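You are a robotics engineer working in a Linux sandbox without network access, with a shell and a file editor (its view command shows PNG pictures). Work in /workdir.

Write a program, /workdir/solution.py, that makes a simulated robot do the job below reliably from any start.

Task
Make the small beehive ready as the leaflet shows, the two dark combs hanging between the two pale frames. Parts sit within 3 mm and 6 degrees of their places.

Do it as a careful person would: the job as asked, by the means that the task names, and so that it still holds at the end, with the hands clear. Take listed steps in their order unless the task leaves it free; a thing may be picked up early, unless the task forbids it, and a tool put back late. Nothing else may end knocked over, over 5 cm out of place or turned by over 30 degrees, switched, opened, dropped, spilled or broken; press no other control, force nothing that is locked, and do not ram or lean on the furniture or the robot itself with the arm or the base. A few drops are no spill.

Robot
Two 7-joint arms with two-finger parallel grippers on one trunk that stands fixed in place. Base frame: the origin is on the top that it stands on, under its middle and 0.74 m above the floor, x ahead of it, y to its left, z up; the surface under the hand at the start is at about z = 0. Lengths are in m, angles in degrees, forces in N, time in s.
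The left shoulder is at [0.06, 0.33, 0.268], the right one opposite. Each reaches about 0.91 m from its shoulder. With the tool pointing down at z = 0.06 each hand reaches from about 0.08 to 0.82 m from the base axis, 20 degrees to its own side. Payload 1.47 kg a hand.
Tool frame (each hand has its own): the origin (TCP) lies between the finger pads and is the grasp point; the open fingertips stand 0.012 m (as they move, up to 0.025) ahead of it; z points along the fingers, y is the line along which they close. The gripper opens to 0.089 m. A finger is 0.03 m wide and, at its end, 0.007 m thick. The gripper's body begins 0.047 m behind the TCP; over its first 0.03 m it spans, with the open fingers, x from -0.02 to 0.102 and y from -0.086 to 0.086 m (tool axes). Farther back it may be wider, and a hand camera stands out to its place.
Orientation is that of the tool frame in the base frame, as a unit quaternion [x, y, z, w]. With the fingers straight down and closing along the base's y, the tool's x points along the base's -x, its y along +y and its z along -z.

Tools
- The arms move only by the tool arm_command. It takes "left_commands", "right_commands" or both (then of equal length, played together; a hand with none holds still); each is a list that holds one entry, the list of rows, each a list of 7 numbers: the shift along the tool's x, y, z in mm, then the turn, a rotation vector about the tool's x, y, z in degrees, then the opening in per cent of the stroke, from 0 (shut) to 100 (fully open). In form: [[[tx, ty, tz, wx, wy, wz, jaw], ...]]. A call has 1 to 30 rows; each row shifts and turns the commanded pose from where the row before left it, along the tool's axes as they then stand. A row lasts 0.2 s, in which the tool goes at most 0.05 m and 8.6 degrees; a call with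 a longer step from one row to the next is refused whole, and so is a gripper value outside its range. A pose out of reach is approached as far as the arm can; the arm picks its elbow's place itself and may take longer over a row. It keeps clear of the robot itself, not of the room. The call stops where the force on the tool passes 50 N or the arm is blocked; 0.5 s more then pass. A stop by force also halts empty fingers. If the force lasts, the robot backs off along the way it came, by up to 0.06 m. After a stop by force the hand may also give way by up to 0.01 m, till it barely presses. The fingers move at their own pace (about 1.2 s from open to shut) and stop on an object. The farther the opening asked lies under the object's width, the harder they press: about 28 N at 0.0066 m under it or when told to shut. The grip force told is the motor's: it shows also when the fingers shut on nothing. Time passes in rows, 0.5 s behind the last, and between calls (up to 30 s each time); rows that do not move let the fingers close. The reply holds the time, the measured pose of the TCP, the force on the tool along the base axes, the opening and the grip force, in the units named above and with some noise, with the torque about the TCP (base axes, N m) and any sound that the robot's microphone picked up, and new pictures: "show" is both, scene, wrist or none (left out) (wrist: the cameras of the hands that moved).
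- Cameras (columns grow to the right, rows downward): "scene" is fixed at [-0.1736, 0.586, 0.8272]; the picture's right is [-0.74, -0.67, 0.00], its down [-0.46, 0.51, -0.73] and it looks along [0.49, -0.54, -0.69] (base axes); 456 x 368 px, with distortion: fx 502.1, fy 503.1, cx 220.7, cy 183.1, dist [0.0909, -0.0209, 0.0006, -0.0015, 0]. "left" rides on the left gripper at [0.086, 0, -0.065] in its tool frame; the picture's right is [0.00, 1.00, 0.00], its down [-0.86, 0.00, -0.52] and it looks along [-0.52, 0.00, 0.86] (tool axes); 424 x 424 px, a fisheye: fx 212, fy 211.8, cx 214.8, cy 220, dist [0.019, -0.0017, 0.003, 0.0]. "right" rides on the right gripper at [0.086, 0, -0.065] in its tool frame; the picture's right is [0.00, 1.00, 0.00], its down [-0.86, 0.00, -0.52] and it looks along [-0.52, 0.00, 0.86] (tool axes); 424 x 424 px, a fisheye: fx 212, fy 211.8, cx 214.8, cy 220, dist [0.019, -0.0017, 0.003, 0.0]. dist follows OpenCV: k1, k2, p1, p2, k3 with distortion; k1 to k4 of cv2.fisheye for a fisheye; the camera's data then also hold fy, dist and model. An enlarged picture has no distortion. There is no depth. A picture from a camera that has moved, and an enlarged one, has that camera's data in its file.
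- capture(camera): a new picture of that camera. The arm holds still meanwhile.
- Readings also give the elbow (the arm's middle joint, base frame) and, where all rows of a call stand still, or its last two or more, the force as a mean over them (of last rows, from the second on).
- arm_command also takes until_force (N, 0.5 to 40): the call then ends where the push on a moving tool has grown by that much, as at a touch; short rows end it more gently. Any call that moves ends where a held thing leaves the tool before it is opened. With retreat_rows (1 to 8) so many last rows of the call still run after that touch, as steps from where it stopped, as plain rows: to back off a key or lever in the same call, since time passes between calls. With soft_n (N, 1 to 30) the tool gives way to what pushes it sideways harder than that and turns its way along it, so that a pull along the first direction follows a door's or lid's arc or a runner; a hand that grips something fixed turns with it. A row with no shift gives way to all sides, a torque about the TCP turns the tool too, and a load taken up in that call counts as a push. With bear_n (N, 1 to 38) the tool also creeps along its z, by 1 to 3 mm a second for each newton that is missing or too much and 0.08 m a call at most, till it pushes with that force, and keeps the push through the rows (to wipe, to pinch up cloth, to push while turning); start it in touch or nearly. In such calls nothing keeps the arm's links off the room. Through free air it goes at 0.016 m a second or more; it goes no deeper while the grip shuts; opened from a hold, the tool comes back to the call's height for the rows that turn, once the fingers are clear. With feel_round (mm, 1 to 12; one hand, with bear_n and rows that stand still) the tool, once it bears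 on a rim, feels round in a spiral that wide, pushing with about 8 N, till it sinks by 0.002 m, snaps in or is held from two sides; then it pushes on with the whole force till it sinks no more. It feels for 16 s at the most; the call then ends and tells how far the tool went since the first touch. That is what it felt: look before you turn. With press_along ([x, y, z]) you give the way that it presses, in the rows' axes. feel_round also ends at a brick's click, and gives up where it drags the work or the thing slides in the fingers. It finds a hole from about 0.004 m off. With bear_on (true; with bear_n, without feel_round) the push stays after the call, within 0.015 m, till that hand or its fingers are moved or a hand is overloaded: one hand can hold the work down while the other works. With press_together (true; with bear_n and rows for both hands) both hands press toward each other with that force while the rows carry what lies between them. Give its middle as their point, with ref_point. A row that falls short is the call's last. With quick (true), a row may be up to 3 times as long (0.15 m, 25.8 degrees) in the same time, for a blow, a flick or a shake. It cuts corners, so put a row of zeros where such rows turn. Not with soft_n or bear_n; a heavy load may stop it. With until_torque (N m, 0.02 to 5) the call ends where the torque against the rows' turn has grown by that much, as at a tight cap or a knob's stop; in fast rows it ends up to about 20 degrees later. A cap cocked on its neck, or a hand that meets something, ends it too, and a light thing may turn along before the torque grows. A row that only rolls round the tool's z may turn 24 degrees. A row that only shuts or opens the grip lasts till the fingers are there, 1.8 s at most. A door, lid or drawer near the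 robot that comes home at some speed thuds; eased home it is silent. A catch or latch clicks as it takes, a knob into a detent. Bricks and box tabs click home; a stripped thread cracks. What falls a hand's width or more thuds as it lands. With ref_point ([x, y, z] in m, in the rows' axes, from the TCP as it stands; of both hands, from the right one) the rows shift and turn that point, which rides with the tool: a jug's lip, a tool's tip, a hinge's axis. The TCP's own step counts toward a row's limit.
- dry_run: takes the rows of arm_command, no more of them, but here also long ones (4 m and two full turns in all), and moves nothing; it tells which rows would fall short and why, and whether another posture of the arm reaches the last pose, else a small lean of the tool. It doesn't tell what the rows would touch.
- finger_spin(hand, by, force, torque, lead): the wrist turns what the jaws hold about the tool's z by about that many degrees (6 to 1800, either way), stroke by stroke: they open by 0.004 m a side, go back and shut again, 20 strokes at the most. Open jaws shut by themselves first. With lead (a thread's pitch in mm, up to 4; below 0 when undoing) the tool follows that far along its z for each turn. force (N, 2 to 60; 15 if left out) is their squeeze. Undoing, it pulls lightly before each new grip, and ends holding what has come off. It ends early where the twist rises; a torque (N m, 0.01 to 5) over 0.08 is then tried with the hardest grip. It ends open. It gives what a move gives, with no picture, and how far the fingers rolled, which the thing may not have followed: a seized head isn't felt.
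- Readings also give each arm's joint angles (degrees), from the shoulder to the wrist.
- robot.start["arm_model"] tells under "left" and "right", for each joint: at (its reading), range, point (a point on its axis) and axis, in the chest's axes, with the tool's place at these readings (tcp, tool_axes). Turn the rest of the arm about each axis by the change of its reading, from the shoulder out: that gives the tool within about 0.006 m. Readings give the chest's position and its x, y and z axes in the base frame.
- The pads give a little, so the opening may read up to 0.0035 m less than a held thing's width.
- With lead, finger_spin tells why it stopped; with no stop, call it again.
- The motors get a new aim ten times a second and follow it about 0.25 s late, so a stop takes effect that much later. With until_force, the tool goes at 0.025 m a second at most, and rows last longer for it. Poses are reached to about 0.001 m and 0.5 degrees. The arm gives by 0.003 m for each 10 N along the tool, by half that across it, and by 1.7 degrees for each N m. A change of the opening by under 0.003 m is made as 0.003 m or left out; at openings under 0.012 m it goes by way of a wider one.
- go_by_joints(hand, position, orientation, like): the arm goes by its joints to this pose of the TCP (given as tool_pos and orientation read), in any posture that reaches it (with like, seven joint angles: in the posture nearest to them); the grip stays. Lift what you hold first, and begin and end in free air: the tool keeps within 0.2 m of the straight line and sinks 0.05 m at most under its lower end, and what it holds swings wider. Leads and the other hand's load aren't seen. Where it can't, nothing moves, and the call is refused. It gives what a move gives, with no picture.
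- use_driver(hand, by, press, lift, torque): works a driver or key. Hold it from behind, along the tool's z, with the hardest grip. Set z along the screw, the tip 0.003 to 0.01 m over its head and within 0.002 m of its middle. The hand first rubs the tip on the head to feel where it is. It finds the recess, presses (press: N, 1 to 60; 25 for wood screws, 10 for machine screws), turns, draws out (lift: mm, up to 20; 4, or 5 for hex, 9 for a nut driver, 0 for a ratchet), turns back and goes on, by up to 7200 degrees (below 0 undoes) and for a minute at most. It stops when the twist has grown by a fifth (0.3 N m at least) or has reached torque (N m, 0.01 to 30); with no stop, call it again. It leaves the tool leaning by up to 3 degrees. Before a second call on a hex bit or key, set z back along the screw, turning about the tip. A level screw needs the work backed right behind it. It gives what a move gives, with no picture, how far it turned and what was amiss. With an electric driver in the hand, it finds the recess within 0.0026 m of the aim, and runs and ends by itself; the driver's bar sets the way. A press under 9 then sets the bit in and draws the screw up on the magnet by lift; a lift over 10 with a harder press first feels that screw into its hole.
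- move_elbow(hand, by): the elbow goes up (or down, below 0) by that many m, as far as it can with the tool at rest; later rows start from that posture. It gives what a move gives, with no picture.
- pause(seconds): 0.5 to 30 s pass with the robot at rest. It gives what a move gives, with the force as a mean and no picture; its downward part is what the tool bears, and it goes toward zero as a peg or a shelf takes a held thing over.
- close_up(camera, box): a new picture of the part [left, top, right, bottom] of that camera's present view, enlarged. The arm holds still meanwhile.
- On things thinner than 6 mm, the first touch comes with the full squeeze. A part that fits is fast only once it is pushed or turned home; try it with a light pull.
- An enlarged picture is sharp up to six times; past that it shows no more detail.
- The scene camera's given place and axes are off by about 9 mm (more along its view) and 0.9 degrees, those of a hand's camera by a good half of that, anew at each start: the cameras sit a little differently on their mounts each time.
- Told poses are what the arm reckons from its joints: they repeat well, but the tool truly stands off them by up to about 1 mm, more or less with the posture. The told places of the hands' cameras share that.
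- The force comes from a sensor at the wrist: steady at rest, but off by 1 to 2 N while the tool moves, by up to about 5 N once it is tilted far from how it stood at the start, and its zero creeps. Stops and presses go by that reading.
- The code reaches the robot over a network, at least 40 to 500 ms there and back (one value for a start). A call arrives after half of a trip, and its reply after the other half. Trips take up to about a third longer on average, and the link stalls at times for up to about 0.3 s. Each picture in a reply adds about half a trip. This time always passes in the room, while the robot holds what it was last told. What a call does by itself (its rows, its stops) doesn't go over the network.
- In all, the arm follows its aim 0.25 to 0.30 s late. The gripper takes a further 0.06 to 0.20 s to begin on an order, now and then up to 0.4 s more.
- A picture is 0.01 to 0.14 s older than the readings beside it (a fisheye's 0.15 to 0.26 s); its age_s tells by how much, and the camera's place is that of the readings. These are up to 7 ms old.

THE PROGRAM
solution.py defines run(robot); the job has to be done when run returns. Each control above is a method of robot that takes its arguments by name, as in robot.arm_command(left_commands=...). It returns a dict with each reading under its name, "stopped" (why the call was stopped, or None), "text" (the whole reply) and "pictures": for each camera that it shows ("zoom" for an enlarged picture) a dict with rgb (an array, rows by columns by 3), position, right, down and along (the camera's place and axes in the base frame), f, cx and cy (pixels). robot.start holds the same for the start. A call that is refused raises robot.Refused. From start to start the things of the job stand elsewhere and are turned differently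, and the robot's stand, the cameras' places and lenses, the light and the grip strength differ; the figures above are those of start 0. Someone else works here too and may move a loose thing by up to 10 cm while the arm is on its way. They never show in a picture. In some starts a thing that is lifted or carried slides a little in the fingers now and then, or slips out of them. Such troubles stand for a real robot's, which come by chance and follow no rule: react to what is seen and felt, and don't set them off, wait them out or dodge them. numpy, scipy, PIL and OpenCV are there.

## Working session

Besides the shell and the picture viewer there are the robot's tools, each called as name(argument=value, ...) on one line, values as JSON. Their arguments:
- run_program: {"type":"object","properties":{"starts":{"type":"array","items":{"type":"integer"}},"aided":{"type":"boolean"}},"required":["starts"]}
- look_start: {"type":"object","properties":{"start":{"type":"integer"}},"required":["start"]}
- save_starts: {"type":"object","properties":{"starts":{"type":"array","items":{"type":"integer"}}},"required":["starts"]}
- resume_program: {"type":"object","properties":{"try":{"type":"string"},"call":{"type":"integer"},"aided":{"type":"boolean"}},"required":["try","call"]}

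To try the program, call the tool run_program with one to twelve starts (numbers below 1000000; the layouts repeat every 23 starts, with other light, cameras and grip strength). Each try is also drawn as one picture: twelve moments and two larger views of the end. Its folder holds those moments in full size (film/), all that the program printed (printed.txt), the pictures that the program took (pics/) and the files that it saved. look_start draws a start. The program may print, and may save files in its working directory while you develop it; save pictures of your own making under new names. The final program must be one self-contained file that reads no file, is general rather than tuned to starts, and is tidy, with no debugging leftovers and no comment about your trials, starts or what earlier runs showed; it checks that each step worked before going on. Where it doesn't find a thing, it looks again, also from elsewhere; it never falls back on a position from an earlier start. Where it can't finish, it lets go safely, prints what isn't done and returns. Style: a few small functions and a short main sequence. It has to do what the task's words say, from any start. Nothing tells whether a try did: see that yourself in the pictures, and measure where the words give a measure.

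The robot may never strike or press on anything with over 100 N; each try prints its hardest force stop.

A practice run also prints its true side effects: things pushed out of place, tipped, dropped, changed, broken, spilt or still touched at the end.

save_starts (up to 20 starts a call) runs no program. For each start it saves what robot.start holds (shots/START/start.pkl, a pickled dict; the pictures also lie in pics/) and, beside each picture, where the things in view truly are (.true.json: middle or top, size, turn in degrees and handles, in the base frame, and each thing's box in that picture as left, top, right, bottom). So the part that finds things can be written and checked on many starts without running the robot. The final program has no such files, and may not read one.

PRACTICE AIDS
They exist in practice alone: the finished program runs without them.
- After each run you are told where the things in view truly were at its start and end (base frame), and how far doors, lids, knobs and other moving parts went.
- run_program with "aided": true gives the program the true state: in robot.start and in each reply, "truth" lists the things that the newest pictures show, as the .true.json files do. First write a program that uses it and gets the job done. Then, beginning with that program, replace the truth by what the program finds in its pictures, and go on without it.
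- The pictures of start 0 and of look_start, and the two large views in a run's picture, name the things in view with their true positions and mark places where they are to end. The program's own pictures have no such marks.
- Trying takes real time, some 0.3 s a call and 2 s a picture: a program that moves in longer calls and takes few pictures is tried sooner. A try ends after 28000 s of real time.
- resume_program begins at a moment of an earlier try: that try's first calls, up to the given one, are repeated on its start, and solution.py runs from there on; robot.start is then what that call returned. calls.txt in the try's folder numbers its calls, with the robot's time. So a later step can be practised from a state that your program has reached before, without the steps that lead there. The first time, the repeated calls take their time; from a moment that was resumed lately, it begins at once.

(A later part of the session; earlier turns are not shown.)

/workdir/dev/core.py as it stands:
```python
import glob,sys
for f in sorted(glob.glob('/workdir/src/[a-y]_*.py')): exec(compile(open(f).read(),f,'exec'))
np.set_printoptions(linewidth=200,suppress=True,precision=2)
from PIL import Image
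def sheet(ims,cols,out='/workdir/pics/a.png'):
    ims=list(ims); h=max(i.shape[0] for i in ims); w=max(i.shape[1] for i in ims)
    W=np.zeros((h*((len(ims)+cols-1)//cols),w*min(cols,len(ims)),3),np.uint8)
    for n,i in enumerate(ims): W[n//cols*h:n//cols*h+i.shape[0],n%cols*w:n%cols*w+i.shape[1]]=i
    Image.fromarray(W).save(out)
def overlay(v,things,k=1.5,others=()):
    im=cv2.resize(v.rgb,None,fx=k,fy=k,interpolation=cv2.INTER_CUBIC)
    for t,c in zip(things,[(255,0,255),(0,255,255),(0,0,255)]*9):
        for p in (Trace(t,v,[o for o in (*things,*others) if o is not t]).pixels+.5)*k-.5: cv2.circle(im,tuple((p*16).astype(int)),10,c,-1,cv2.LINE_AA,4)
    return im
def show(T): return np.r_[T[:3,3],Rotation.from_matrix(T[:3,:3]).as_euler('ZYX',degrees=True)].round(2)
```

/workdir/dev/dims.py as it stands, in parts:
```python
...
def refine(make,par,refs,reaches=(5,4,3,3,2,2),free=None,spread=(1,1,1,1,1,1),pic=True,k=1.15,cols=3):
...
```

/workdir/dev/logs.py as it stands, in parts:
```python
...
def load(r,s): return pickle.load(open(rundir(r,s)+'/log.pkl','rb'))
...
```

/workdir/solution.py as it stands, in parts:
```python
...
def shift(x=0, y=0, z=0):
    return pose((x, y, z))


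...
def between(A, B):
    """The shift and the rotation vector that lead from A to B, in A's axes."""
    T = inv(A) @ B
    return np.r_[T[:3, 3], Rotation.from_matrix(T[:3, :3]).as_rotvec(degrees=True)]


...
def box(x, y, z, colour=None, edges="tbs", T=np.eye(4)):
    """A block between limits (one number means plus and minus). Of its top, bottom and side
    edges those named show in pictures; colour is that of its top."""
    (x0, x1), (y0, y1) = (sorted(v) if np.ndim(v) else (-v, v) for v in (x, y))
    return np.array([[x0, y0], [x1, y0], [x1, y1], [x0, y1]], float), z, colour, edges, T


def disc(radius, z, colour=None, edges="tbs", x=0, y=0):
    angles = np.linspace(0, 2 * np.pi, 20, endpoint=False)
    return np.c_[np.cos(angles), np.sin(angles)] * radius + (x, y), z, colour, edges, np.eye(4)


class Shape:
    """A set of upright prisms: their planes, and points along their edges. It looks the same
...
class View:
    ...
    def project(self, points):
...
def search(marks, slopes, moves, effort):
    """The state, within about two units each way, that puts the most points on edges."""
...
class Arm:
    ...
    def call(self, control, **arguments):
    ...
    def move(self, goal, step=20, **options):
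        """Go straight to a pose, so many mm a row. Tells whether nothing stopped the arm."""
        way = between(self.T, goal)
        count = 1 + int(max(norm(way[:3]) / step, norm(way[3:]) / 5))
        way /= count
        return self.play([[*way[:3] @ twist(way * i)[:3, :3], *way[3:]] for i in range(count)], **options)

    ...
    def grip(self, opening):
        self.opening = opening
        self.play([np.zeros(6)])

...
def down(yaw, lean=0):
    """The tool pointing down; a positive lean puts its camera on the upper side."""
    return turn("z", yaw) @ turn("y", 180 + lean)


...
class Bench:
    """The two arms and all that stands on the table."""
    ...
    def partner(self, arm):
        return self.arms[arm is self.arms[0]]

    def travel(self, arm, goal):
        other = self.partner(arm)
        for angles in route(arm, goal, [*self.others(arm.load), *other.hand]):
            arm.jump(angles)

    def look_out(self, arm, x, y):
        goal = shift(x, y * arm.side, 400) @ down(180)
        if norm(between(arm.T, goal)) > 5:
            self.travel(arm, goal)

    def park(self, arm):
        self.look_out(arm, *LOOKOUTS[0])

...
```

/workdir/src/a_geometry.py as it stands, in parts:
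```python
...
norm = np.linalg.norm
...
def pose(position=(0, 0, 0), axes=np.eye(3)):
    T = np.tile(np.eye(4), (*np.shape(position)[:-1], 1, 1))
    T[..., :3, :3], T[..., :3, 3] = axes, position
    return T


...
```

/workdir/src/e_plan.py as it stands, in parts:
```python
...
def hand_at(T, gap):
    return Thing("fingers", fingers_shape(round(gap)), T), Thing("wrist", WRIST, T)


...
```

```bash
cd /workdir/runs; sed -n '/===== feed bung/,$p' 017_start5/log.txt | sed 's/  */ /g' | grep -E "STOP|bung|TROUBLE|=====|find|crown" | cut -c1-130 | head -30; grep -E "^ *[0-9.]+ (find|done)" 017_start5/log.txt | sed 's/  */ /g' | cut -c1-100 | sed -n '3,12p'
```

```text
 680.8 ===== feed bung [ 152.5 -473.2 1.3 -1.4 0. 0. ]
 688.8 fit#191* feed bung [92] share 0.73 d [ 0.7 -0. 0.3 0.2 0.2 2.1] at [ 153.2 -473.2 1.6 0.8 0.2 0.2] 
 692.1 fit#192 feed bung [93] share 0.58 d [-0.4 0.7 -0.2 -0. -0. -0.1] at [ 152.8 -472.5 1.4 0.7 0.2 0.2] 
 692.1 fit#193* feed bung [93] share 0.61 d [-0.1 0.1 -0.1 -0.2 -0.1 1.7] at [ 152.8 -472.4 1.3 2.3 0.1 -0.1] 
 692.1 fit#194 feed bung [92, 93] share 0.58 d [ 0.4 -0.8 0.4 -0. -0. 0. ] at [ 153.3 -473.3 1.8 0.7 0.2 0.2] 
 707.9 fit#197 crown board [95] share 0.58 d [-0.7 0.3 -0.2 0. -0. -0.2] at [ 334.6 -192.6 112.1 90.1 -0.2 -0. ] 
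 707.9 fit#198 feed bung [94, 95] share 0.45 d [ 1.1 -0.1 0. 0. 0.3 0. ] at [ 334.2 -114.1 155. 119.9 -0.3 -0.2] 
 707.9 fit#199* feed bung [94, 95] share 0.53 d [ 0.7 -0.3 -0.2 0.4 -0. -0. ] at [ 333.8 -114.6 154.8 119.9 0.1 -0.4] 
 713.9 fit#202 crown board [96] share 0.36 d [-0. 0.1 -0.1 0. 0. -0.3] at [ 334.2 -192.6 112.1 89.9 -0.2 -0. ] 
 713.9 fit#203 feed bung [96] share 0.57 d [ 0.8 0.1 -0.3 0. 0.1 -0. ] at [ 333.9 -112.2 128.7 120.4 -0.2 -0.1] 
 713.9 fit#204* feed bung [96] share 0.59 d [-0.1 0.1 0. 0. 0. -0. ] at [ 334.1 -112.2 128.7 120.3 -0.2 -0.1] 
 719.3 r ar 14 3 [ 337.2 -106.9 155.2 60. 24. -179.3] gap 35.5 F [-0.5 0.1 0.6] STOP row 3 (right hand): touch
 721.4 fit#207 crown board [97] share 0.46 d [ 0.2 0.1 0. 0. 0. -0.2] at [ 334.5 -192.3 112.1 89.7 -0.2 -0. ] 
 721.4 fit#208 feed bung [97] share 0.54 d [ 0. 0. 0.1 0. 0. -0. ] at [ 333.9 -111. 124.5 119.7 -0.2 -0.1] 
 721.4 fit#209* feed bung [97] share 0.53 d [ 0. -0. -0. 0. -0. -0.] at [ 333.9 -111. 124.5 119.7 -0.2 -0.1] 
 724.6 r ar 5 3 [ 338.3 -107.5 156.2 60. 24. -179.3] gap 35.5 F [0.1 0.6 0.4] STOP row 5 (right hand): touch
 726.7 fit#212 crown board [98] share 0.42 d [ 0.1 0.1 0.1 -0. 0. 0. ] at [ 334.6 -192.2 112.2 89.6 -0.2 -0. ] 
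 726.7 fit#213 feed bung [98] share 0.51 d [-0.1 0. 0.2 0. -0. -0. ] at [ 334.8 -112.1 124.8 119.7 -0.2 -0.1] 
 726.7 fit#214* feed bung [98] share 0.52 d [-0. 0. 0. -0. 0. -0.] at [ 334.9 -112. 124.8 119.6 -0.2 -0.2] 
 729.9 r ar 5 3 [ 339.5 -106.3 156.2 60. 24. -179.3] gap 35.5 F [0.2 0.2 0.7] STOP row 5 (right hand): touch
 732.0 fit#217 crown board [99] share 0.40 d [ 0.2 0.1 0.1 -0. 0. 0.1] at [ 334.7 -192.4 112.3 89.7 -0.2 -0. ] 
 732.0 fit#218 feed bung [99] share 0.51 d [ 0.2 -0.1 -0.3 -0. -0. -0. ] at [ 336.3 -111.3 124.8 119.7 -0.2 -0.1] 
 732.0 fit#219* feed bung [99] share 0.53 d [-0. -0.1 -0. -0. 0. -0. ] at [ 336.2 -111.2 124.8 119.7 -0.2 -0.1] 
 736.0 r ar 15 3 [ 337.9 -106.2 155.7 60. 24. -179.3] gap 35.5 F [ 0.3 -0.4 0.6] STOP row 3 (right hand): touch
 738.0 fit#222 crown board [100] share 0.47 d [ 0.2 0. 0.1 -0. -0. -0. ] at [ 334.7 -192.2 112.4 89.7 -0.2 -0. ] 
 738.0 fit#223 feed bung [100] share 0.53 d [-0.2 -0. 0.3 -0. 0. -0. ] at [ 334.5 -110.6 125. 119.7 -0.2 -0.1] 
 738.0 fit#224* feed bung [100] share 0.53 d [-0.1 0. 0. -0. 0. -0. ] at [ 334.6 -110.5 125.1 119.7 -0.3 -0.1] 
 742.7 r ar 4 3 [ 338.3 -105.2 156.5 60. 23.8 -179.3] gap 35.5 F [0. 0.1 0.5] STOP row 4 (right hand): touch
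 744.5 fit#227 crown board [101] share 0.47 d [ 0.1 0.2 -0. -0. -0. -0. ] at [ 335. -192.1 112.4 89.7 -0.2 -0. ] 
 744.5 fit#228 feed bung [101] share 0.52 d [ 0.2 0.1 -0.3 0. 0.1 -0. ] at [ 334.6 -109.2 124.6 119.7 -0.3 -0.2] 
 80.9 find full holder share 0.69 [289.1 99.2 -0.3 -85.8 0. 0. ] 3.5s
 80.9 find roof share 0.79 [ 449.7 -581. -1.1 92.4 0. 0. ] 1.9s
 80.9 find crown board share 0.78 [ 274. -480.8 0.3 -87.7 0. 0. ] 2.9s
 80.9 find feeder trough share 0.60 [414.1 1.8 3.9 -8.2 0. 0. ] 2.2s
 80.9 find entrance slide share 0.68 [517.2 166.7 3.3 -71.3 0. 71. ] 1.6s
 80.9 find queen cage share 0.62 [ 321.4 -683.6 7.6 1.5 0. 0. ] 0.7s
 80.9 find float share 0.82 [103.7 -41.8 -0.2 49.9 0. 0. ] 2.5s
 80.9 find float share 0.74 [382.3 312.4 1.2 -7.7 0. 0. ] 2.3s
 80.9 find feed bung share 0.83 [ 152.5 -473.2 1.3 -1.4 0. 0. ] 1.0s
 80.9 find cage stand share 0.65 [ 272.6 -674.4 -0.4 -82.1 0. 0. ] 2.3s
```

```bash
cd /workdir/dev; sed -n '/===== queen cage/,$p' ../runs/017_start5/log.txt | sed 's/  */ /g' | grep -E "STOP|cage|TROUBLE|crown" | cut -c1-130 | head -24; sed -n '/===== feed bung/,$p' ../runs/017_start0/log.txt | sed 's/  */ /g' | grep -E "STOP|done" | cut -c1-130 
```

```text
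1150.4 ===== queen cage None
1150.4 TROUBLE it is not to be seen
1192.5 fit#516 cage stand [177, 178, 179, 181] share 0.66 d [-0.4 -0.4 0. 0. 0. 0.2] at [ 272.5 -674.3 -0.6 -82. 0. 0. ] 
1192.5 find queen cage share 0.63 [ 321.3 -683.6 7.3 1.5 0. 0. ] 1.1s
1206.0 fit#517* queen cage [182] share 0.62 d [-0.7 0.2 0.5 0.2 -0.5 0.7] at [ 320.8 -683.3 7.8 2.2 -0.5 0.2] 
1208.9 fit#518 queen cage [183] share 0.46 d [-0. -0.2 0.6 0. -0. 0.1] at [ 320.8 -683.5 8.3 2.3 -0.5 0.2] 
1208.9 fit#519* queen cage [183] share 0.63 d [-0.1 0. 0.7 0.1 -0.6 -3.5] at [ 321. -683.4 9. -1.3 -1.1 0.2] 
1225.5 fit#522 crown board [185] share 0.21 d [-0.6 -0.1 0.3 -0. 0. 0.4] at [ 336.2 -193.3 111.1 92.1 -0.2 -0. ] 
1225.5 fit#523 queen cage [184, 185] share 0.37 d [-0.3 -0.1 -0.1 -0. 0.4 0. ] at [ 337. -224.5 154.8 91.8 0.1 -0.1] 
1225.5 fit#524* queen cage [184, 185] share 0.52 d [ 2.1 -1.3 -2.3 0.9 -2.3 0. ] at [ 337.3 -220.4 152.5 91.8 -2.2 0.8] 
1231.7 fit#527 crown board [186] share 0.35 d [-0.5 -0.2 0.1 -0. 0. -0.2] at [ 335.5 -193.5 111.3 92. -0.2 -0. ] 
1231.7 fit#528 queen cage [186] share 0.56 d [ 0.4 -0.1 -0.1 -0. 0.1 -0. ] at [ 336.5 -224.4 127.4 92.1 0. -0. ] 
1231.7 fit#529* queen cage [186] share 0.61 d [ 0.2 -0.2 -0.2 -0. -0. -0. ] at [ 336.7 -224.1 127.2 92.1 -0. -0.1] 
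1235.9 r ar 13 3 [ 334.7 -225.3 184.4 -87.9 -1.7 -179.1] gap 23.6 F [-0.1 0. 0.7] STOP row 7 (right hand): touch
1237.9 fit#532 crown board [187] share 0.68 d [-0.4 0.1 -0. -0. -0. -0.5] at [ 335. -193.3 111.3 91.5 -0.2 -0. ] 
1237.9 fit#533 queen cage [187] share 0.59 d [-0.3 -0.1 -0. -0. 0. -0. ] at [ 336.5 -224.2 122.9 92.1 0. -0.1] 
1237.9 fit#534* queen cage [187] share 0.58 d [ 0.3 -0.1 -0.3 0.2 -0.6 0. ] at [ 336.4 -223.4 122.6 92.2 -0.6 0.1] 
1241.9 r ar 13 3 [ 333.2 -227.7 184.6 -88.4 -1.2 -179. ] gap 23.6 F [-0.5 0.2 0.7] STOP row 6 (right hand): touch
1244.0 fit#537 crown board [188] share 0.60 d [-0.6 0.2 0.3 -0. 0. -0.3] at [ 334.5 -193.2 111.7 91.1 -0.2 -0. ] 
1244.0 fit#538 queen cage [188] share 0.59 d [ 0.1 -0. -0.1 -0. 0. -0. ] at [ 335.3 -226.1 122.9 91.7 -0.5 -0.3] 
1244.0 fit#539* queen cage [188] share 0.59 d [ 0.1 -0.1 -0.1 0. -0. -0. ] at [ 335.4 -226. 122.8 91.6 -0.5 -0.2] 
1247.2 r ar 13 3 [ 334.9 -225.7 184.5 -89. -1.7 -179.3] gap 23.6 F [0.1 0.1 0.9] STOP row 6 (right hand): touch
1249.3 fit#542 crown board [189] share 0.66 d [ 0.2 -0.4 -0.2 0. 0. -0. ] at [ 334.7 -193.5 111.5 91.1 -0.2 -0. ] 
1249.3 fit#543 queen cage [189] share 0.59 d [ 0.2 -0. 0. -0. -0.1 -0. ] at [ 336. -224.8 123.7 91. -0.1 0.1] 
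 679.4 r ar 14 3 [ 424.1 -8.3 146.2 166.1 -0.3 -179.8] gap 34.8 F [0. 0.2 0.6] STOP row 7 (right hand): touch
 684.7 done feed bung [-1.1 0.5 -0.4 0. 0.3 -0.1]
 726.9 r ar 14 3 [ 314. 18.5 147.4 -43.4 11. -179.9] gap 23.1 F [0.1 0.1 0.8] STOP row 10 (right hand): touch
 732.2 done queen cage [ 0.9 -1.4 -0.8 0. 0.3 -2.5]
 768.6 r ar 14 3 [346.7 10.8 171.2 166.3 -0.5 179.9] gap 20.0 F [ 0. 0.3 -1.8] STOP row 6 (right hand): touch
 774.1 done roof [ 0.1 0.6 -0. 0.3 -0.5 -0.2]
```

```bash
cd /workdir/dev; K=1.1 C=3 python3 logs.py 17 5 191 197+199 212+213 519 522+524 532+533
```

```text
(no output)
```

View /workdir/pics/a.png

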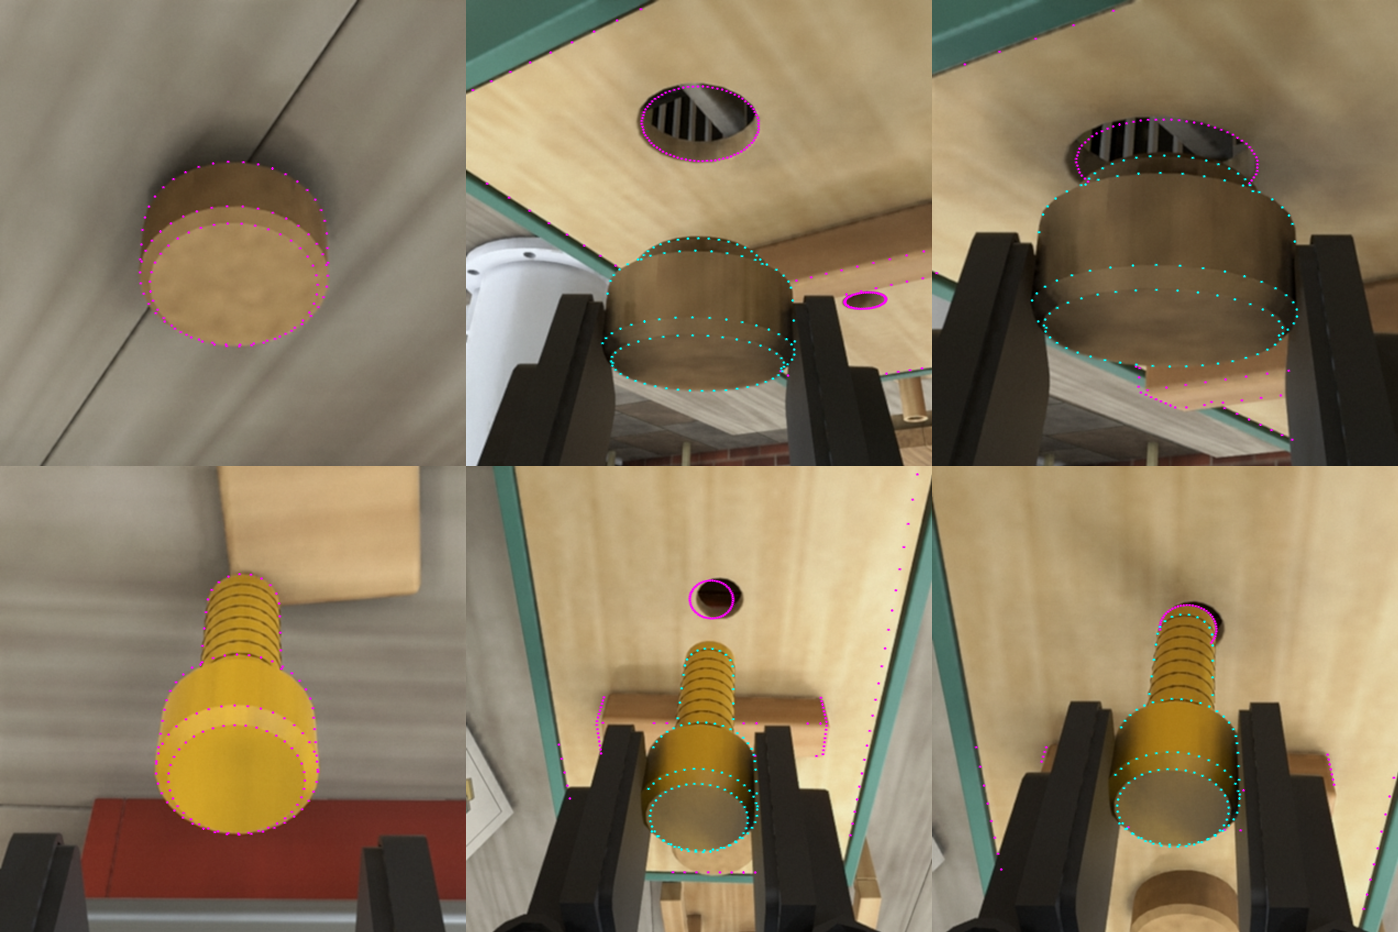

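```bash
cd /workdir/dev; cat > t1.py <<'EOF'
from dims import *
import re
def idx(r,s,name,pat=''):
    L=load(r,s); last={}
    for i,f in enumerate(L['fits']):
        if f['name']==name: last[f['views'][-1]]=i
    return [(r,s,i) for i in last.values()]
c0=idx(17,0,'crown board'); c5=idx(17,5,'crown board'); print(c0,c5[:3])
mk=lambda a,b,t,h0,h1,hl,ht,r1,x1,r2,x2: Shape(box(a,b,(0,t)),box((h0,h1),hl,(t,ht)),disc(r1,(t,t+.01),edges='t',x=x1),disc(r2,(t,t+.01),edges='t',x=x2))
refine(mk,dict(a=116.,b=61.,t=8.,h0=10.,h1=25.6,hl=40.3,ht=23.,r1=14.3,x1=81.5,r2=8.5,x2=-31.),c0[-7:]+[(17,5,i) for i in (197,212,532,542)],free='h0 h1 hl ht r1 x1 r2 x2'.split(),reaches=(8,6,5,4,3,3,2,2),spread=(2,2,.3,.1,.1,1),pic=False)
fl=idx(17,0,'float')+idx(17,3,'float')+idx(17,10,'float')[:5]
L={s:load(17,s) for s in (0,3,10)}; fl=[f for f in fl if L[f[1]]['fits'][f[2]]['share']>.5]
mk=lambda w,h,r,top: Shape(box(w,w,(0,h)),disc(r,(h,top)))
it=refine(mk,dict(w=18.8,h=10.,r=6.,top=90.),fl,spread=(1,1,1,.2,.2,1),free=['w','h','top'],pic=False)
ims=[]
for th,V,o in (it[0],it[1],it[4],it[2]):
    c=V[-1].project(th.middle); im=overlay(V[-1],[th],2,o); ims.append(cv2.getRectSubPix(im,(330,560),tuple(2*c)))
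sheet(ims,4)
EOF
OMP_NUM_THREADS=1 python3 t1.py | sed 's/np.float64//g'
cd /workdir; cat src/a_*.py src/b_*.py src/c_*.py src/d_*.py src/e_*.py src/f_*.py > solution.py; cat >> solution.py <<'EOF'

def run(robot):
    B=Bench(robot); L,R=B.arms
    for arm in B.arms: arm.move(shift(z=max(0, 400 - arm.T[2, 3])) @ arm.T, 40)
    B.park(R); B.look_out(L,400,50); L.grip(20)
    B.travel(L,shift(300,-200,380)@down(-104.5+180))
    print(np.degrees(L.angles))
    def probe(x,y,yaw,lean=0):
        T=shift(x,y,380)@down(yaw,lean); rows=[between(L.T,T)]+[np.r_[(0,0,-20)@T[:3,:3],0,0,0]]*16
        return robot.dry_run(left_commands=[[[*map(float,r),22] for r in rows]])['text']
    print(probe(237,-246,75.5)); print(probe(237,-246,165.5)); print(probe(300,-246,75.5))
    L.move(shift(237,-246,380)@down(75.5)); r=L.call('arm_command',left_commands=[[[0,0,10,0,0,0,22]]*26]); print(r['text'][:900])
EOF
```

```text
[(17, 0, 151), (17, 0, 154), (17, 0, 158), (17, 0, 162), (17, 0, 164), (17, 0, 171), (17, 0, 176), (17, 0, 187), (17, 0, 192)] [(17, 5, 157), (17, 5, 160), (17, 5, 164)]
{'h0': ((9.76), (0.13)), 'h1': ((25.11), (0.14)), 'hl': ((39.4), (0.08)), 'ht': ((23.09), (0.09)), 'r1': ((13.95), (0.03)), 'x1': ((81.92), (0.08)), 'r2': ((7.63), (0.04)), 'x2': ((-30.52), (0.12))} share 0.78
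{'w': ((18.97), (0.02)), 'h': ((9.7), (0.08)), 'top': ((89.73), (0.12))} share 0.71
```

run_program(starts=[5], aided=true)

```text
start 5: the program ran to its end; ended at 19 s after 11 calls; force stops 0; side effects: none; picture: runs/018_start5/film.png
truly, at the start (base frame, m): hive box middle [0.349, -0.192, 0.06], turned 91.0 degrees; foundation frame middle [0.294, 0.038, 0.062], turned -86.0 degrees; comb frame middle [0.288, 0.118, 0.062], turned -86.0 degrees; comb frame middle [0.297, -0.001, 0.062], turned -86.0 degrees; foundation frame middle [0.291, 0.078, 0.062], turned -86.0 degrees; queen excluder middle [0.284, 0.166, 0.061], turned -86.0 degrees; entrance slide middle [0.489, 0.157, 0.005], turned -71.0 degrees; feeder trough middle [0.415, 0.001, 0.049], turned -9.0 degrees; cork float middle [0.104, -0.042, 0.045], turned 49.0 degrees; cork float middle [0.382, 0.313, 0.045], turned -97.0 degrees; crown board middle [0.273, -0.48, 0.012], turned -88.0 degrees; queen cage middle [0.32, -0.682, 0.035], turned 169.0 degrees; feed bung middle [0.151, -0.472, 0.01], turned 8.0 degrees; hive roof middle [0.448, -0.58, 0.029], turned -88.0 degrees; frame holder middle [0.289, 0.098, 0.051], turned -86.0 degrees; leaflet middle [0.615, -0.161, 0.133], turned -78.0 degrees
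truly, at the end (base frame, m): hive box middle [0.349, -0.192, 0.06], turned 91.0 degrees; foundation frame middle [0.294, 0.038, 0.062], turned -86.0 degrees; comb frame middle [0.288, 0.118, 0.062], turned -86.0 degrees; comb frame middle [0.297, -0.001, 0.062], turned -86.0 degrees; foundation frame middle [0.291, 0.078, 0.062], turned -86.0 degrees; queen excluder middle [0.284, 0.166, 0.061], turned -86.0 degrees; entrance slide middle [0.489, 0.157, 0.005], turned -71.0 degrees; feeder trough middle [0.415, 0.001, 0.049], turned -9.0 degrees; cork float middle [0.104, -0.042, 0.045], turned 49.0 degrees; cork float middle [0.382, 0.313, 0.045], turned -97.0 degrees; crown board middle [0.273, -0.48, 0.012], turned -88.0 degrees; queen cage middle [0.32, -0.682, 0.035], turned 169.0 degrees; feed bung middle [0.151, -0.472, 0.01], turned 8.0 degrees; hive roof middle [0.448, -0.58, 0.029], turned -88.0 degrees; cage holder middle [0.268, -0.673, 0.025], turned -82.0 degrees; leaflet middle [0.615, -0.161, 0.133], turned -78.0 degrees
[ 65.7  25.8   0.1  57.4  -0.2  96.8 -38.7]
left hand would fall short: row 8, 9, 10, 11, 12, 13, 14, 15, 16, 17 (row 8: the arm would meet the other arm; short by 0.019 m and 0.0 degrees; another posture of the arm reaches the last pose)
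left hand would fall short: row 9, 10, 11, 12, 13, 14, 15, 16, 17 (row 9: the arm would meet the other arm; short by 0.023 m and 0.0 degrees; another posture of the arm reaches the last pose)
left hand would fall short: row 1 (row 1: the arm is stretched; short by 0.007 m and 0.0 degrees; another posture of the arm reaches the last pose)
clock: 19.1
left_tool_pos: [0.2372, -0.2456, 0.2597]
left_orientation: [-0.611, 0.792, 0.001, -0.001]
left_contact_force: [0.0, -0.1, 0.1]
left_moment: [0.01, -0.01, 0.0]
left_finger_gap: 0.0196
left_grasp_force: 0.0
left_joint angles: [70.3, 26.0, 3.4, 77.0, -1.3, 77.1, -31.1]
left_elbow: [0.1159, 0.1643, 0.508]
left hand out of reach, approached as far as the arm can: row 13 (row 13: the arm would meet the other arm; short by 0.01 m and 0.0 degrees)
right_tool_pos: [0.1505, -0.6204, 0.3995]
right_orientation: [1.0, 0.002, 0.002, 0.0]
right_contact_force: [-0.3, 0.3, 0.2]
right_moment: [-0.05, -0.04, 0.01]
right_finger_gap: 0.0887
right_grasp_force: 0.0
right_joint angles: [-69.2, -31.6, -2.4, 117.6, -1.1, 93.9, -71.6]
right_elbow: [0.0191, -0.2289, 0.5453]
left joints allow a turn about the tool's z of: [20.0, 0.0]
chest position: [-0.0002, 0.0001, 0.2681]
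chest axes: [[1.0, 0.0, 0.0],
```

```bash
cd /workdir; cat src/a_*.py src/b_*.py src/c_*.py src/d_*.py src/e_*.py src/f_*.py > solution.py; cat >> solution.py <<'EOF'

import re
def run(robot):
    B=Bench(robot)
    for arm in B.arms: arm.move(shift(z=max(0, 400 - arm.T[2, 3])) @ arm.T, 40)
    for A in B.arms:
        O=B.partner(A); s=A.side
        B.park(O); B.look_out(A,400,50); A.grip(20); A.move(shift(380,-100*s,330)@down(180-50*s))
        for rest in ((150,620,400),(150,800,400),(130,930,380)):
            O.move(shift(rest[0],rest[1]*O.side,rest[2])@down(180),40); out=[]
            for b in (10,45,80):
                u=np.array([np.cos(np.radians(b)),s*np.sin(np.radians(b)),0]); r=[]
                for z in (50,120,200,280):
                    T=shift(*(np.array([60,-330*s,z])+300*u))@down(180-70*s)
                    rows=[between(A.T,T)]+[np.r_[-10*u@T[:3,:3],0,0,0]]*20
                    t=robot.dry_run(**{A.name+'_commands':[[[*map(float,x),22] for x in rows]]})['text']
                    m=re.search(r'\(row (\d+): (.*?);',t); r.append('%d%s'%(310-10*int(m[1]),m[2].split()[-2][0]+m[2].split()[-1][0]) if m else '-')
                out.append(' '.join(r))
            print(A.name,rest,np.degrees(O.angles[:4]).round(),' | '.join(out))
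        O.move(shift(150,620*O.side,400)@down(180),40); B.look_out(A,400,50); B.park(A)
EOF
```

```text
(no output)
```

run_program(starts=[5], aided=true)

```text
start 5: the program ran to its end; ended at 51 s after 93 calls; force stops 0; side effects: none; picture: runs/019_start5/film.png
truly, at the start (base frame, m): hive box middle [0.349, -0.192, 0.06], turned 91.0 degrees; foundation frame middle [0.294, 0.038, 0.062], turned -86.0 degrees; comb frame middle [0.288, 0.118, 0.062], turned -86.0 degrees; comb frame middle [0.297, -0.001, 0.062], turned -86.0 degrees; foundation frame middle [0.291, 0.078, 0.062], turned -86.0 degrees; queen excluder middle [0.284, 0.166, 0.061], turned -86.0 degrees; entrance slide middle [0.489, 0.157, 0.005], turned -71.0 degrees; feeder trough middle [0.415, 0.001, 0.049], turned -9.0 degrees; cork float middle [0.104, -0.042, 0.045], turned 49.0 degrees; cork float middle [0.382, 0.313, 0.045], turned -97.0 degrees; crown board middle [0.273, -0.48, 0.012], turned -88.0 degrees; queen cage middle [0.32, -0.682, 0.035], turned 169.0 degrees; feed bung middle [0.151, -0.472, 0.01], turned 8.0 degrees; hive roof middle [0.448, -0.58, 0.029], turned -88.0 degrees; frame holder middle [0.289, 0.098, 0.051], turned -86.0 degrees; leaflet middle [0.615, -0.161, 0.133], turned -78.0 degrees
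truly, at the end (base frame, m): hive box middle [0.349, -0.192, 0.06], turned 91.0 degrees; foundation frame middle [0.294, 0.038, 0.062], turned -86.0 degrees; comb frame middle [0.288, 0.118, 0.062], turned -86.0 degrees; comb frame middle [0.297, -0.001, 0.062], turned -86.0 degrees; foundation frame middle [0.291, 0.078, 0.062], turned -86.0 degrees; queen excluder middle [0.284, 0.166, 0.061], turned -86.0 degrees; entrance slide middle [0.489, 0.157, 0.005], turned -71.0 degrees; feeder trough middle [0.415, 0.001, 0.049], turned -9.0 degrees; cork float middle [0.104, -0.042, 0.045], turned 49.0 degrees; cork float middle [0.382, 0.313, 0.045], turned -97.0 degrees; crown board middle [0.273, -0.48, 0.012], turned -88.0 degrees; queen cage middle [0.32, -0.682, 0.035], turned 169.0 degrees; feed bung middle [0.151, -0.472, 0.01], turned 8.0 degrees; hive roof middle [0.448, -0.58, 0.029], turned -88.0 degrees; cage holder middle [0.268, -0.673, 0.025], turned -82.0 degrees
left (150, 620, 400) [-69. -32.  -2. 117.] 180oa 180oa 180oa 300is | 170oa 170oa 190oa 190oa | 170oa 180oa 200oa 240oa
left (150, 800, 400) [-69.   2. -11.  86.] 180oa 180oa 180oa 300is | 150oa 160oa 160oa 170oa | 150rb 140oa 180oa 190oa
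left (130, 930, 380) [-77.  35. -13.  43.] 170oa 190oa 190oa 300is | 140oa 150oa 160oa 140oa | 150rb 140oa 170oa 130oa
right (150, 620, 400) [-69. -32.  -2. 118.] 180oa 180oa 180oa 160oa | 170oa 170oa 190oa 190oa | 170oa 180oa 200oa 240oa
right (150, 800, 400) [-69.   2. -10.  86.] 180oa 180oa 180oa 190oa | 150oa 160oa 160oa 170oa | 140rb 140oa 170oa 190oa
right (130, 930, 380) [-77.  35. -13.  43.] 170oa 190oa 190oa 190oa | 140oa 150oa 160oa 140oa | 140rb 140oa 170oa 120oa
```

View /workdir/pics/a.png

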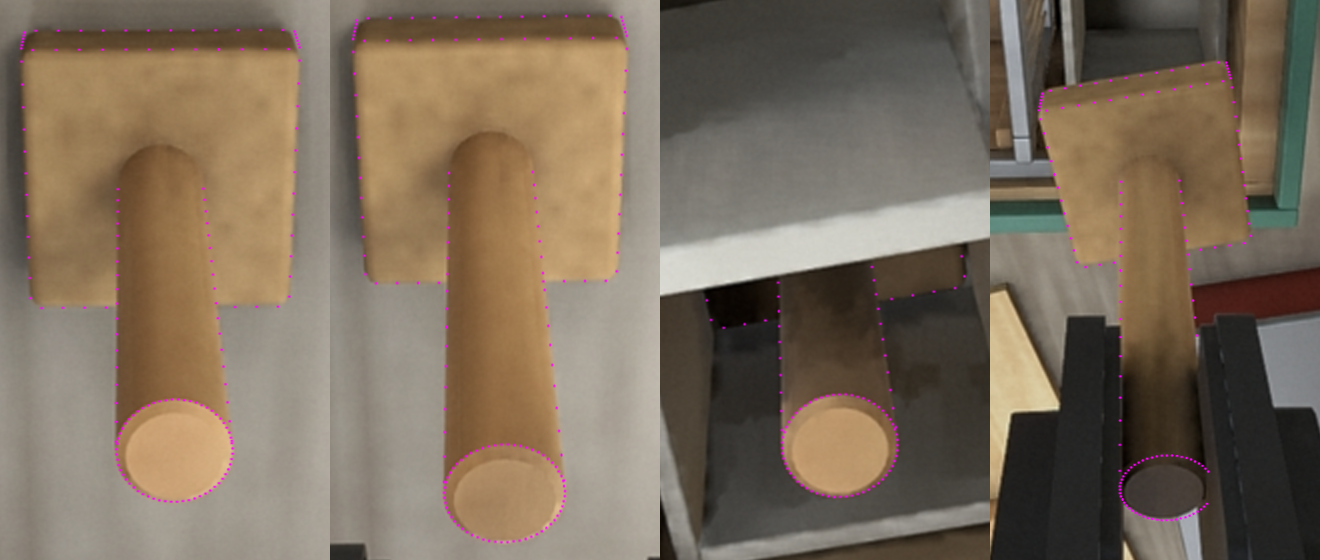

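```bash
cd /workdir/dev; cat > t2.py <<'EOF'
from core import *
def rad(T,s,gap=20):
    P=np.concatenate([h.points for h in hand_at(T,gap)]); d=norm(P[:,:2]-(60,-330*s),axis=1)
    return [round(d[(P[:,2]>a)&(P[:,2]<=b)].min(initial=999)) for a,b in ((0,180),(180,340),(340,700))]
E=lambda x,y,z,a,b,c: pose((x,y,z),Rotation.from_euler('ZYX',[a,b,c],degrees=True).as_matrix())
print(rad(E(197.6,259.5,160.2,-42.8,24.6,180),-1), rad(E(236.7,-245.8,253.8,-104.5,0,180),1))
for b,ds in ((10,(180,180,180,190)),(45,(150,160,160,170)),(80,(150,140,180,190))):
    u=np.array([np.cos(np.radians(b)),np.sin(np.radians(b)),0])
    print(b,[rad(shift(*(np.array([60,-330,z])+(d+10)*u))@down(110),1) for z,d in zip((50,120,200,280),ds)])
EOF
python3 t2.py; for s in 4 5; do grep -E "fit#[0-9]+ hive|=====" ../runs/017_start$s/log.txt | sed 's/  */ /g' | awk '/=====/{print; next} {l=$0; sub(/.*at \[/,"",l); split(l,a," "); k=sprintf("%d %d %.0f",a[1],a[2],a[4]); if (!(k in seen)) {seen[k]=1; printf "%s:%s,%s,%s; ",$1,a[1],a[2],a[4]}}' | cut -c1-330 | head -12; done
```

```text
[127, 134, 187] [999, 135, 134]
10 [[126, 137, 143], [126, 126, 143], [171, 126, 137], [999, 136, 136]]
45 [[98, 100, 104], [108, 108, 114], [148, 108, 110], [999, 118, 118]]
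80 [[69, 101, 101], [103, 62, 91], [169, 94, 131], [999, 152, 103]]
67.6:289.7,150.2,-93.6; 87.3:290.3,150.4,-94.;  87.3 ===== queen excluder [ 260.5 497. 12. -101.7 0. 0. ]
 163.8 ===== feeder trough [327.2 651. -1.9 102. 0. 0. ]
 221.7 ===== float [510.4 503.5 -0.7 11. 0. 0. ]
 275.1 ===== float [455.2 128. -0.1 19.8 0. 0. ]
 328.8 ===== pale frame [ 234.6 372.2 18. -101.7 0. 0. ]
351.9:290.5,149.,-94.;  373.1 ===== comb [ 250.8 450.5 18. -101.7 0. 0. ]
405.8:290.7,148.5,-94.;  417.7 ===== comb [ 226.5 333. 18. -101.7 0. 0. ]
 460.1 ===== pale frame [ 242.7 411.3 18. -101.7 0. 0. ]
 502.7 ===== entrance slide [394.5 387.9 2. -61.9 0. 71. ]
63.7:334.8,-191.9,90.7;  80.9 ===== queen excluder [284.1 166.5 12. -85.8 0. 0. ]
135.0:334.8,-191.8,90.5; 144.5:335.,-191.9,90.5;  161.7 ===== feeder trough [414.1 1.8 3.9 -8.2 0. 0. ]
191.2:334.9,-192.1,90.5; 196.2:335.1,-192.5,90.4;  211.1 ===== float [103.7 -41.8 -0.2 49.9 0. 0. ]
 263.9 ===== float [382.3 312.4 1.2 -7.7 0. 0. ]
 310.8 ===== pale frame [290.6 79.2 18. -85.8 0. 0. ]
 355.4 ===== comb [296.5 -0.6 18. -85.8 0. 0. ]
 420.0 ===== comb [287.6 119.1 18. -85.8 0. 0. ]
 465.9 ===== pale frame [293.5 39.3 18. -85.8 0. 0. ]
513.1:335.,-191.3,90.6;  533.0 ===== entrance slide [517.2 166.7 3.3 -71.3 0. 71. ]
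585.7:333.4,-190.4,90.2; 594.8:332.8,-194.2,90.1;  607.8 ===== crown board [ 274. -480.8 0.3 -87.7 0. 0. ]
638.0:333.,-194.7,90.2; 664.8:333.2,-195.1,90.2;  680.8 ===== feed bung [ 152.5 -473.2 1.3 -1.4 0. 0. ]
713.9:333.4,-193.3,90.3; 759.1:333.7,-192.9,90.1; 1008.1:331.8,-194.2,90.2; 1044.0:331.3,-193.9,90.3; 1076.1:330.9,-193.8,90.2; 1094.5:330.9,-194.1,90.4; 1150.4 ===== queen cage None
```

```bash
cd /workdir/runs; awk '$1>=344 && $1<=373' 017_start4/log.txt | sed 's/  */ /g' | cut -c1-125 | grep -v '\* hive' | head -32;  awk '$1>=578 && $1<=608' 017_start5/log.txt | sed 's/  */ /g' | cut -c1-125 | grep -v '\* hive' | head -32
```

```text
 344.0 l ar 6 [ 240.8 370.2 150.9 -11.6 10.3 -179.9] gap 18.1 F [ 0.3 -0.3 -0.4] 
 346.7 l ar 10 [ 240.3 370.1 263.4 -11.6 10.3 -179.9] gap 18.1 F [ 0.4 -0.5 -0.6] 
 348.6 l go 0 [ 302.8 136.9 276.1 -4.4 9.6 -179.8] gap 18.1 F [ 0.4 0.1 -0.4] [ 34 -26 1 132 5 82 29] 
 350.8 l ar 1 [ 292.4 127.4 263.6 -4.4 9.6 -179.8] gap 18.1 F [ 0.5 -0.1 -0.7] 
 351.9 fit#73 hive [45] share 0.80 d [ 0.4 -1.2 -0.1 0. 0. 0.1] at [290.5 149. -0. -94. 0. 0. ] 
 351.9 fit#75 pale frame [44, 45] share 0.55 d [ 0.2 0.4 -0.3 0.2 -0.1 -0.1] at [288.2 127.7 154.8 -94.5 0. 0. ] 
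 351.9 fit#76* pale frame [44, 45] share 0.64 d [ 0.6 0.2 -0.6 0.1 -0.4 0.1] at [287. 127.3 154.2 -94.4 -0.1 -0.3] 
 354.0 l ar 1 [ 294.6 125.1 263.6 -3.7 9.6 -179.7] gap 18.1 F [ 0.4 -0.1 -0.4] 
 355.1 l ar 1 [ 293.7 126.3 263.7 -3.8 9.6 -179.9] gap 18.1 F [ 0.2 0.1 -0.4] 
 360.3 l ar 23 5 [ 293.3 126.7 152.3 -3.8 9.3 -179.8] gap 18.1 F [ 0.3 -0.4 0.2] 
 361.4 fit#77 hive [46] share 0.71 d [ 0.2 0. 0.2 0. 0. -0.1] at [290.7 149. 0.2 -94.1 0. 0. ] 
 361.4 fit#79 pale frame [46] share 0.68 d [ 0.2 -0.1 -0.2 -0. -0.2 -0. ] at [287.8 126.3 42.1 -93.8 -0.1 -0.1] 
 361.4 fit#80* pale frame [46] share 0.73 d [-1.4 -0.1 4.8 0.2 -3.7 0.4] at [283. 126.3 47.4 -93.4 -0.3 -3.9] 
 363.2 l ar 1 [ 294.3 126.3 149.1 -3.8 9.3 -179.8] gap 18.1 F [ 0.4 -0.1 -0.1] 
 365.7 l ar 9 3 [ 294.3 126.4 136.4 -3.8 9.3 -179.8] gap 18.1 F [ 0.1 -0.2 -0.4] 
 367.5 l ar 14 3 [ 294.6 126.4 132. -3.8 9.4 -179.9] gap 18.1 F [ 0.1 -0.4 0.8] STOP row 6 (left hand): touch
 368.8 l ar 1 [ 294.6 126.4 131.9 -3.8 9.4 -179.9] gap 22.8 F [ 0.2 -0.3 0.5] 
 370.5 l ar 5 [ 297.8 126. 155.9 -3.8 9.4 -179.9] gap 22.8 F [-0.1 -0.3 -0.4] 
 371.9 l ar 4 [ 307.8 125.2 214.7 -3.7 9.4 -180. ] gap 22.8 F [ 0.1 -0.7 -0.4] 
 580.3 l go 0 [149.3 619.9 399.6 0.1 0. 180. ] gap 59.7 F [-0.1 -0.3 -0.1] [-69 -32 -2 118 -1 94 -71] 
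 582.7 r go 0 [ 446.4 -220.3 235.3 0.6 10.1 -179.9] gap 13.9 F [ 0.2 -0.1 -0.2] [ 19 -5 -4 120 2 75 13] 
 584.6 r ar 1 [ 436.4 -229.7 222.9 0.6 10.1 -179.8] gap 13.9 F [ 0. 0.3 -0.4] 
 585.7 fit#147 hive [77] share 0.44 d [-1.6 0.7 0. 0. 0. -0.3] at [ 333.4 -190.4 0.7 90.2 0. 0. ] 
 585.7 fit#149 entrance slide [76, 77] share 0.49 d [ 0.4 -0.1 -0.3 -0. 0.6 -0. ] at [ 411.9 -230.2 154.1 90.5 -0.1 -0.7] 
 585.7 fit#150* entrance slide [76, 77] share 0.65 d [-0.5 -1. 0.2 0. 0.1 0.5] at [ 412.5 -229.4 154.3 91. -0. -0.8] 
 587.6 r ar 1 [ 433.8 -235.4 222.8 -0.1 10.9 179.8] gap 13.9 F [ 0.1 0.1 -0.5] 
 588.3 r ar 1 [ 434. -233.9 222.8 -0.1 10.9 179.8] gap 13.9 F [ 0.1 0.2 -0.5] 
 589.1 r ar 1 [ 433.8 -235.3 222.7 -0.1 10.9 179.8] gap 13.9 F [ 0.3 -0.2 -0.5] 
 593.7 r ar 20 5 [ 433.6 -235.1 125.2 -0.1 10.8 179.8] gap 13.9 F [ 0.8 0.1 -0.2] 
 594.8 fit#151 hive [78] share 0.55 d [-0.2 0.1 0.2 0. 0. -0.1] at [ 332.8 -194.2 0.5 90.1 0. 0. ] 
 594.8 fit#153 entrance slide [78] share 0.70 d [-0.1 0. 0.2 0.1 0.4 0. ] at [ 408.7 -234.6 56.9 90.4 0.3 -0.4] 
 594.8 fit#154* entrance slide [78] share 0.81 d [-1.8 0.5 0.6 -0.1 -0.8 0. ] at [ 409.8 -235.1 57.9 90.4 0.2 0.4] 
 596.3 r ar 1 [ 426.9 -235.3 122. -0.7 11.3 -179.7] gap 13.9 F [-0.1 0.1 -0.4] 
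 599.5 r ar 13 3 [ 427.4 -235. 103.5 -0.5 11.3 -179.7] gap 13.9 F [ 0.5 0.5 -0.5] 
 600.8 r ar 4 5 [ 427.5 -235.1 83.6 -0.5 11.3 -179.7] gap 13.9 F [ 0.1 -0.4 -0.2] 
 602.6 r ar 14 3 [ 427.5 -234.8 80.6 -0.7 11.3 -179.7] gap 13.9 F [0.1 0.2 0.3] STOP row 6 (right hand): touch
 603.8 r ar 1 [ 427.5 -234.8 80.5 -0.7 11.3 -179.7] gap 20.1 F [ 0.4 0.1 -0.2] 
 605.2 r ar 4 [ 432.5 -235.3 103.8 -0.7 11.3 -179.7] gap 20.1 F [ 0.3 -0.2 0. ] 
 606.7 r ar 5 [ 447.5 -235.1 182.8 -0.5 11.3 -179.7] gap 20.1 F [ 0.3 0.1 -0.2] 
 607.8 fit#155 entrance slide [79] share 0.52 d [ 0.2 -0.5 0. 0. 0.2 -0.4] at [ 402.5 -233.8 12. 89.4 -0.2 0.2] 
 607.8 fit#156* entrance slide [79] share 0.67 d [ 0.6 -0.3 1.4 -0.1 1.6 0. ] at [ 402.3 -234.1 13.6 89.4 -0.1 1.8] 
 607.8 done entrance slide [ 0.3 -0.9 0. 0.2 -0.2 -0.7]
 607.8 ===== crown board [ 274. -480.8 0.3 -87.7 0. 0. ]
```

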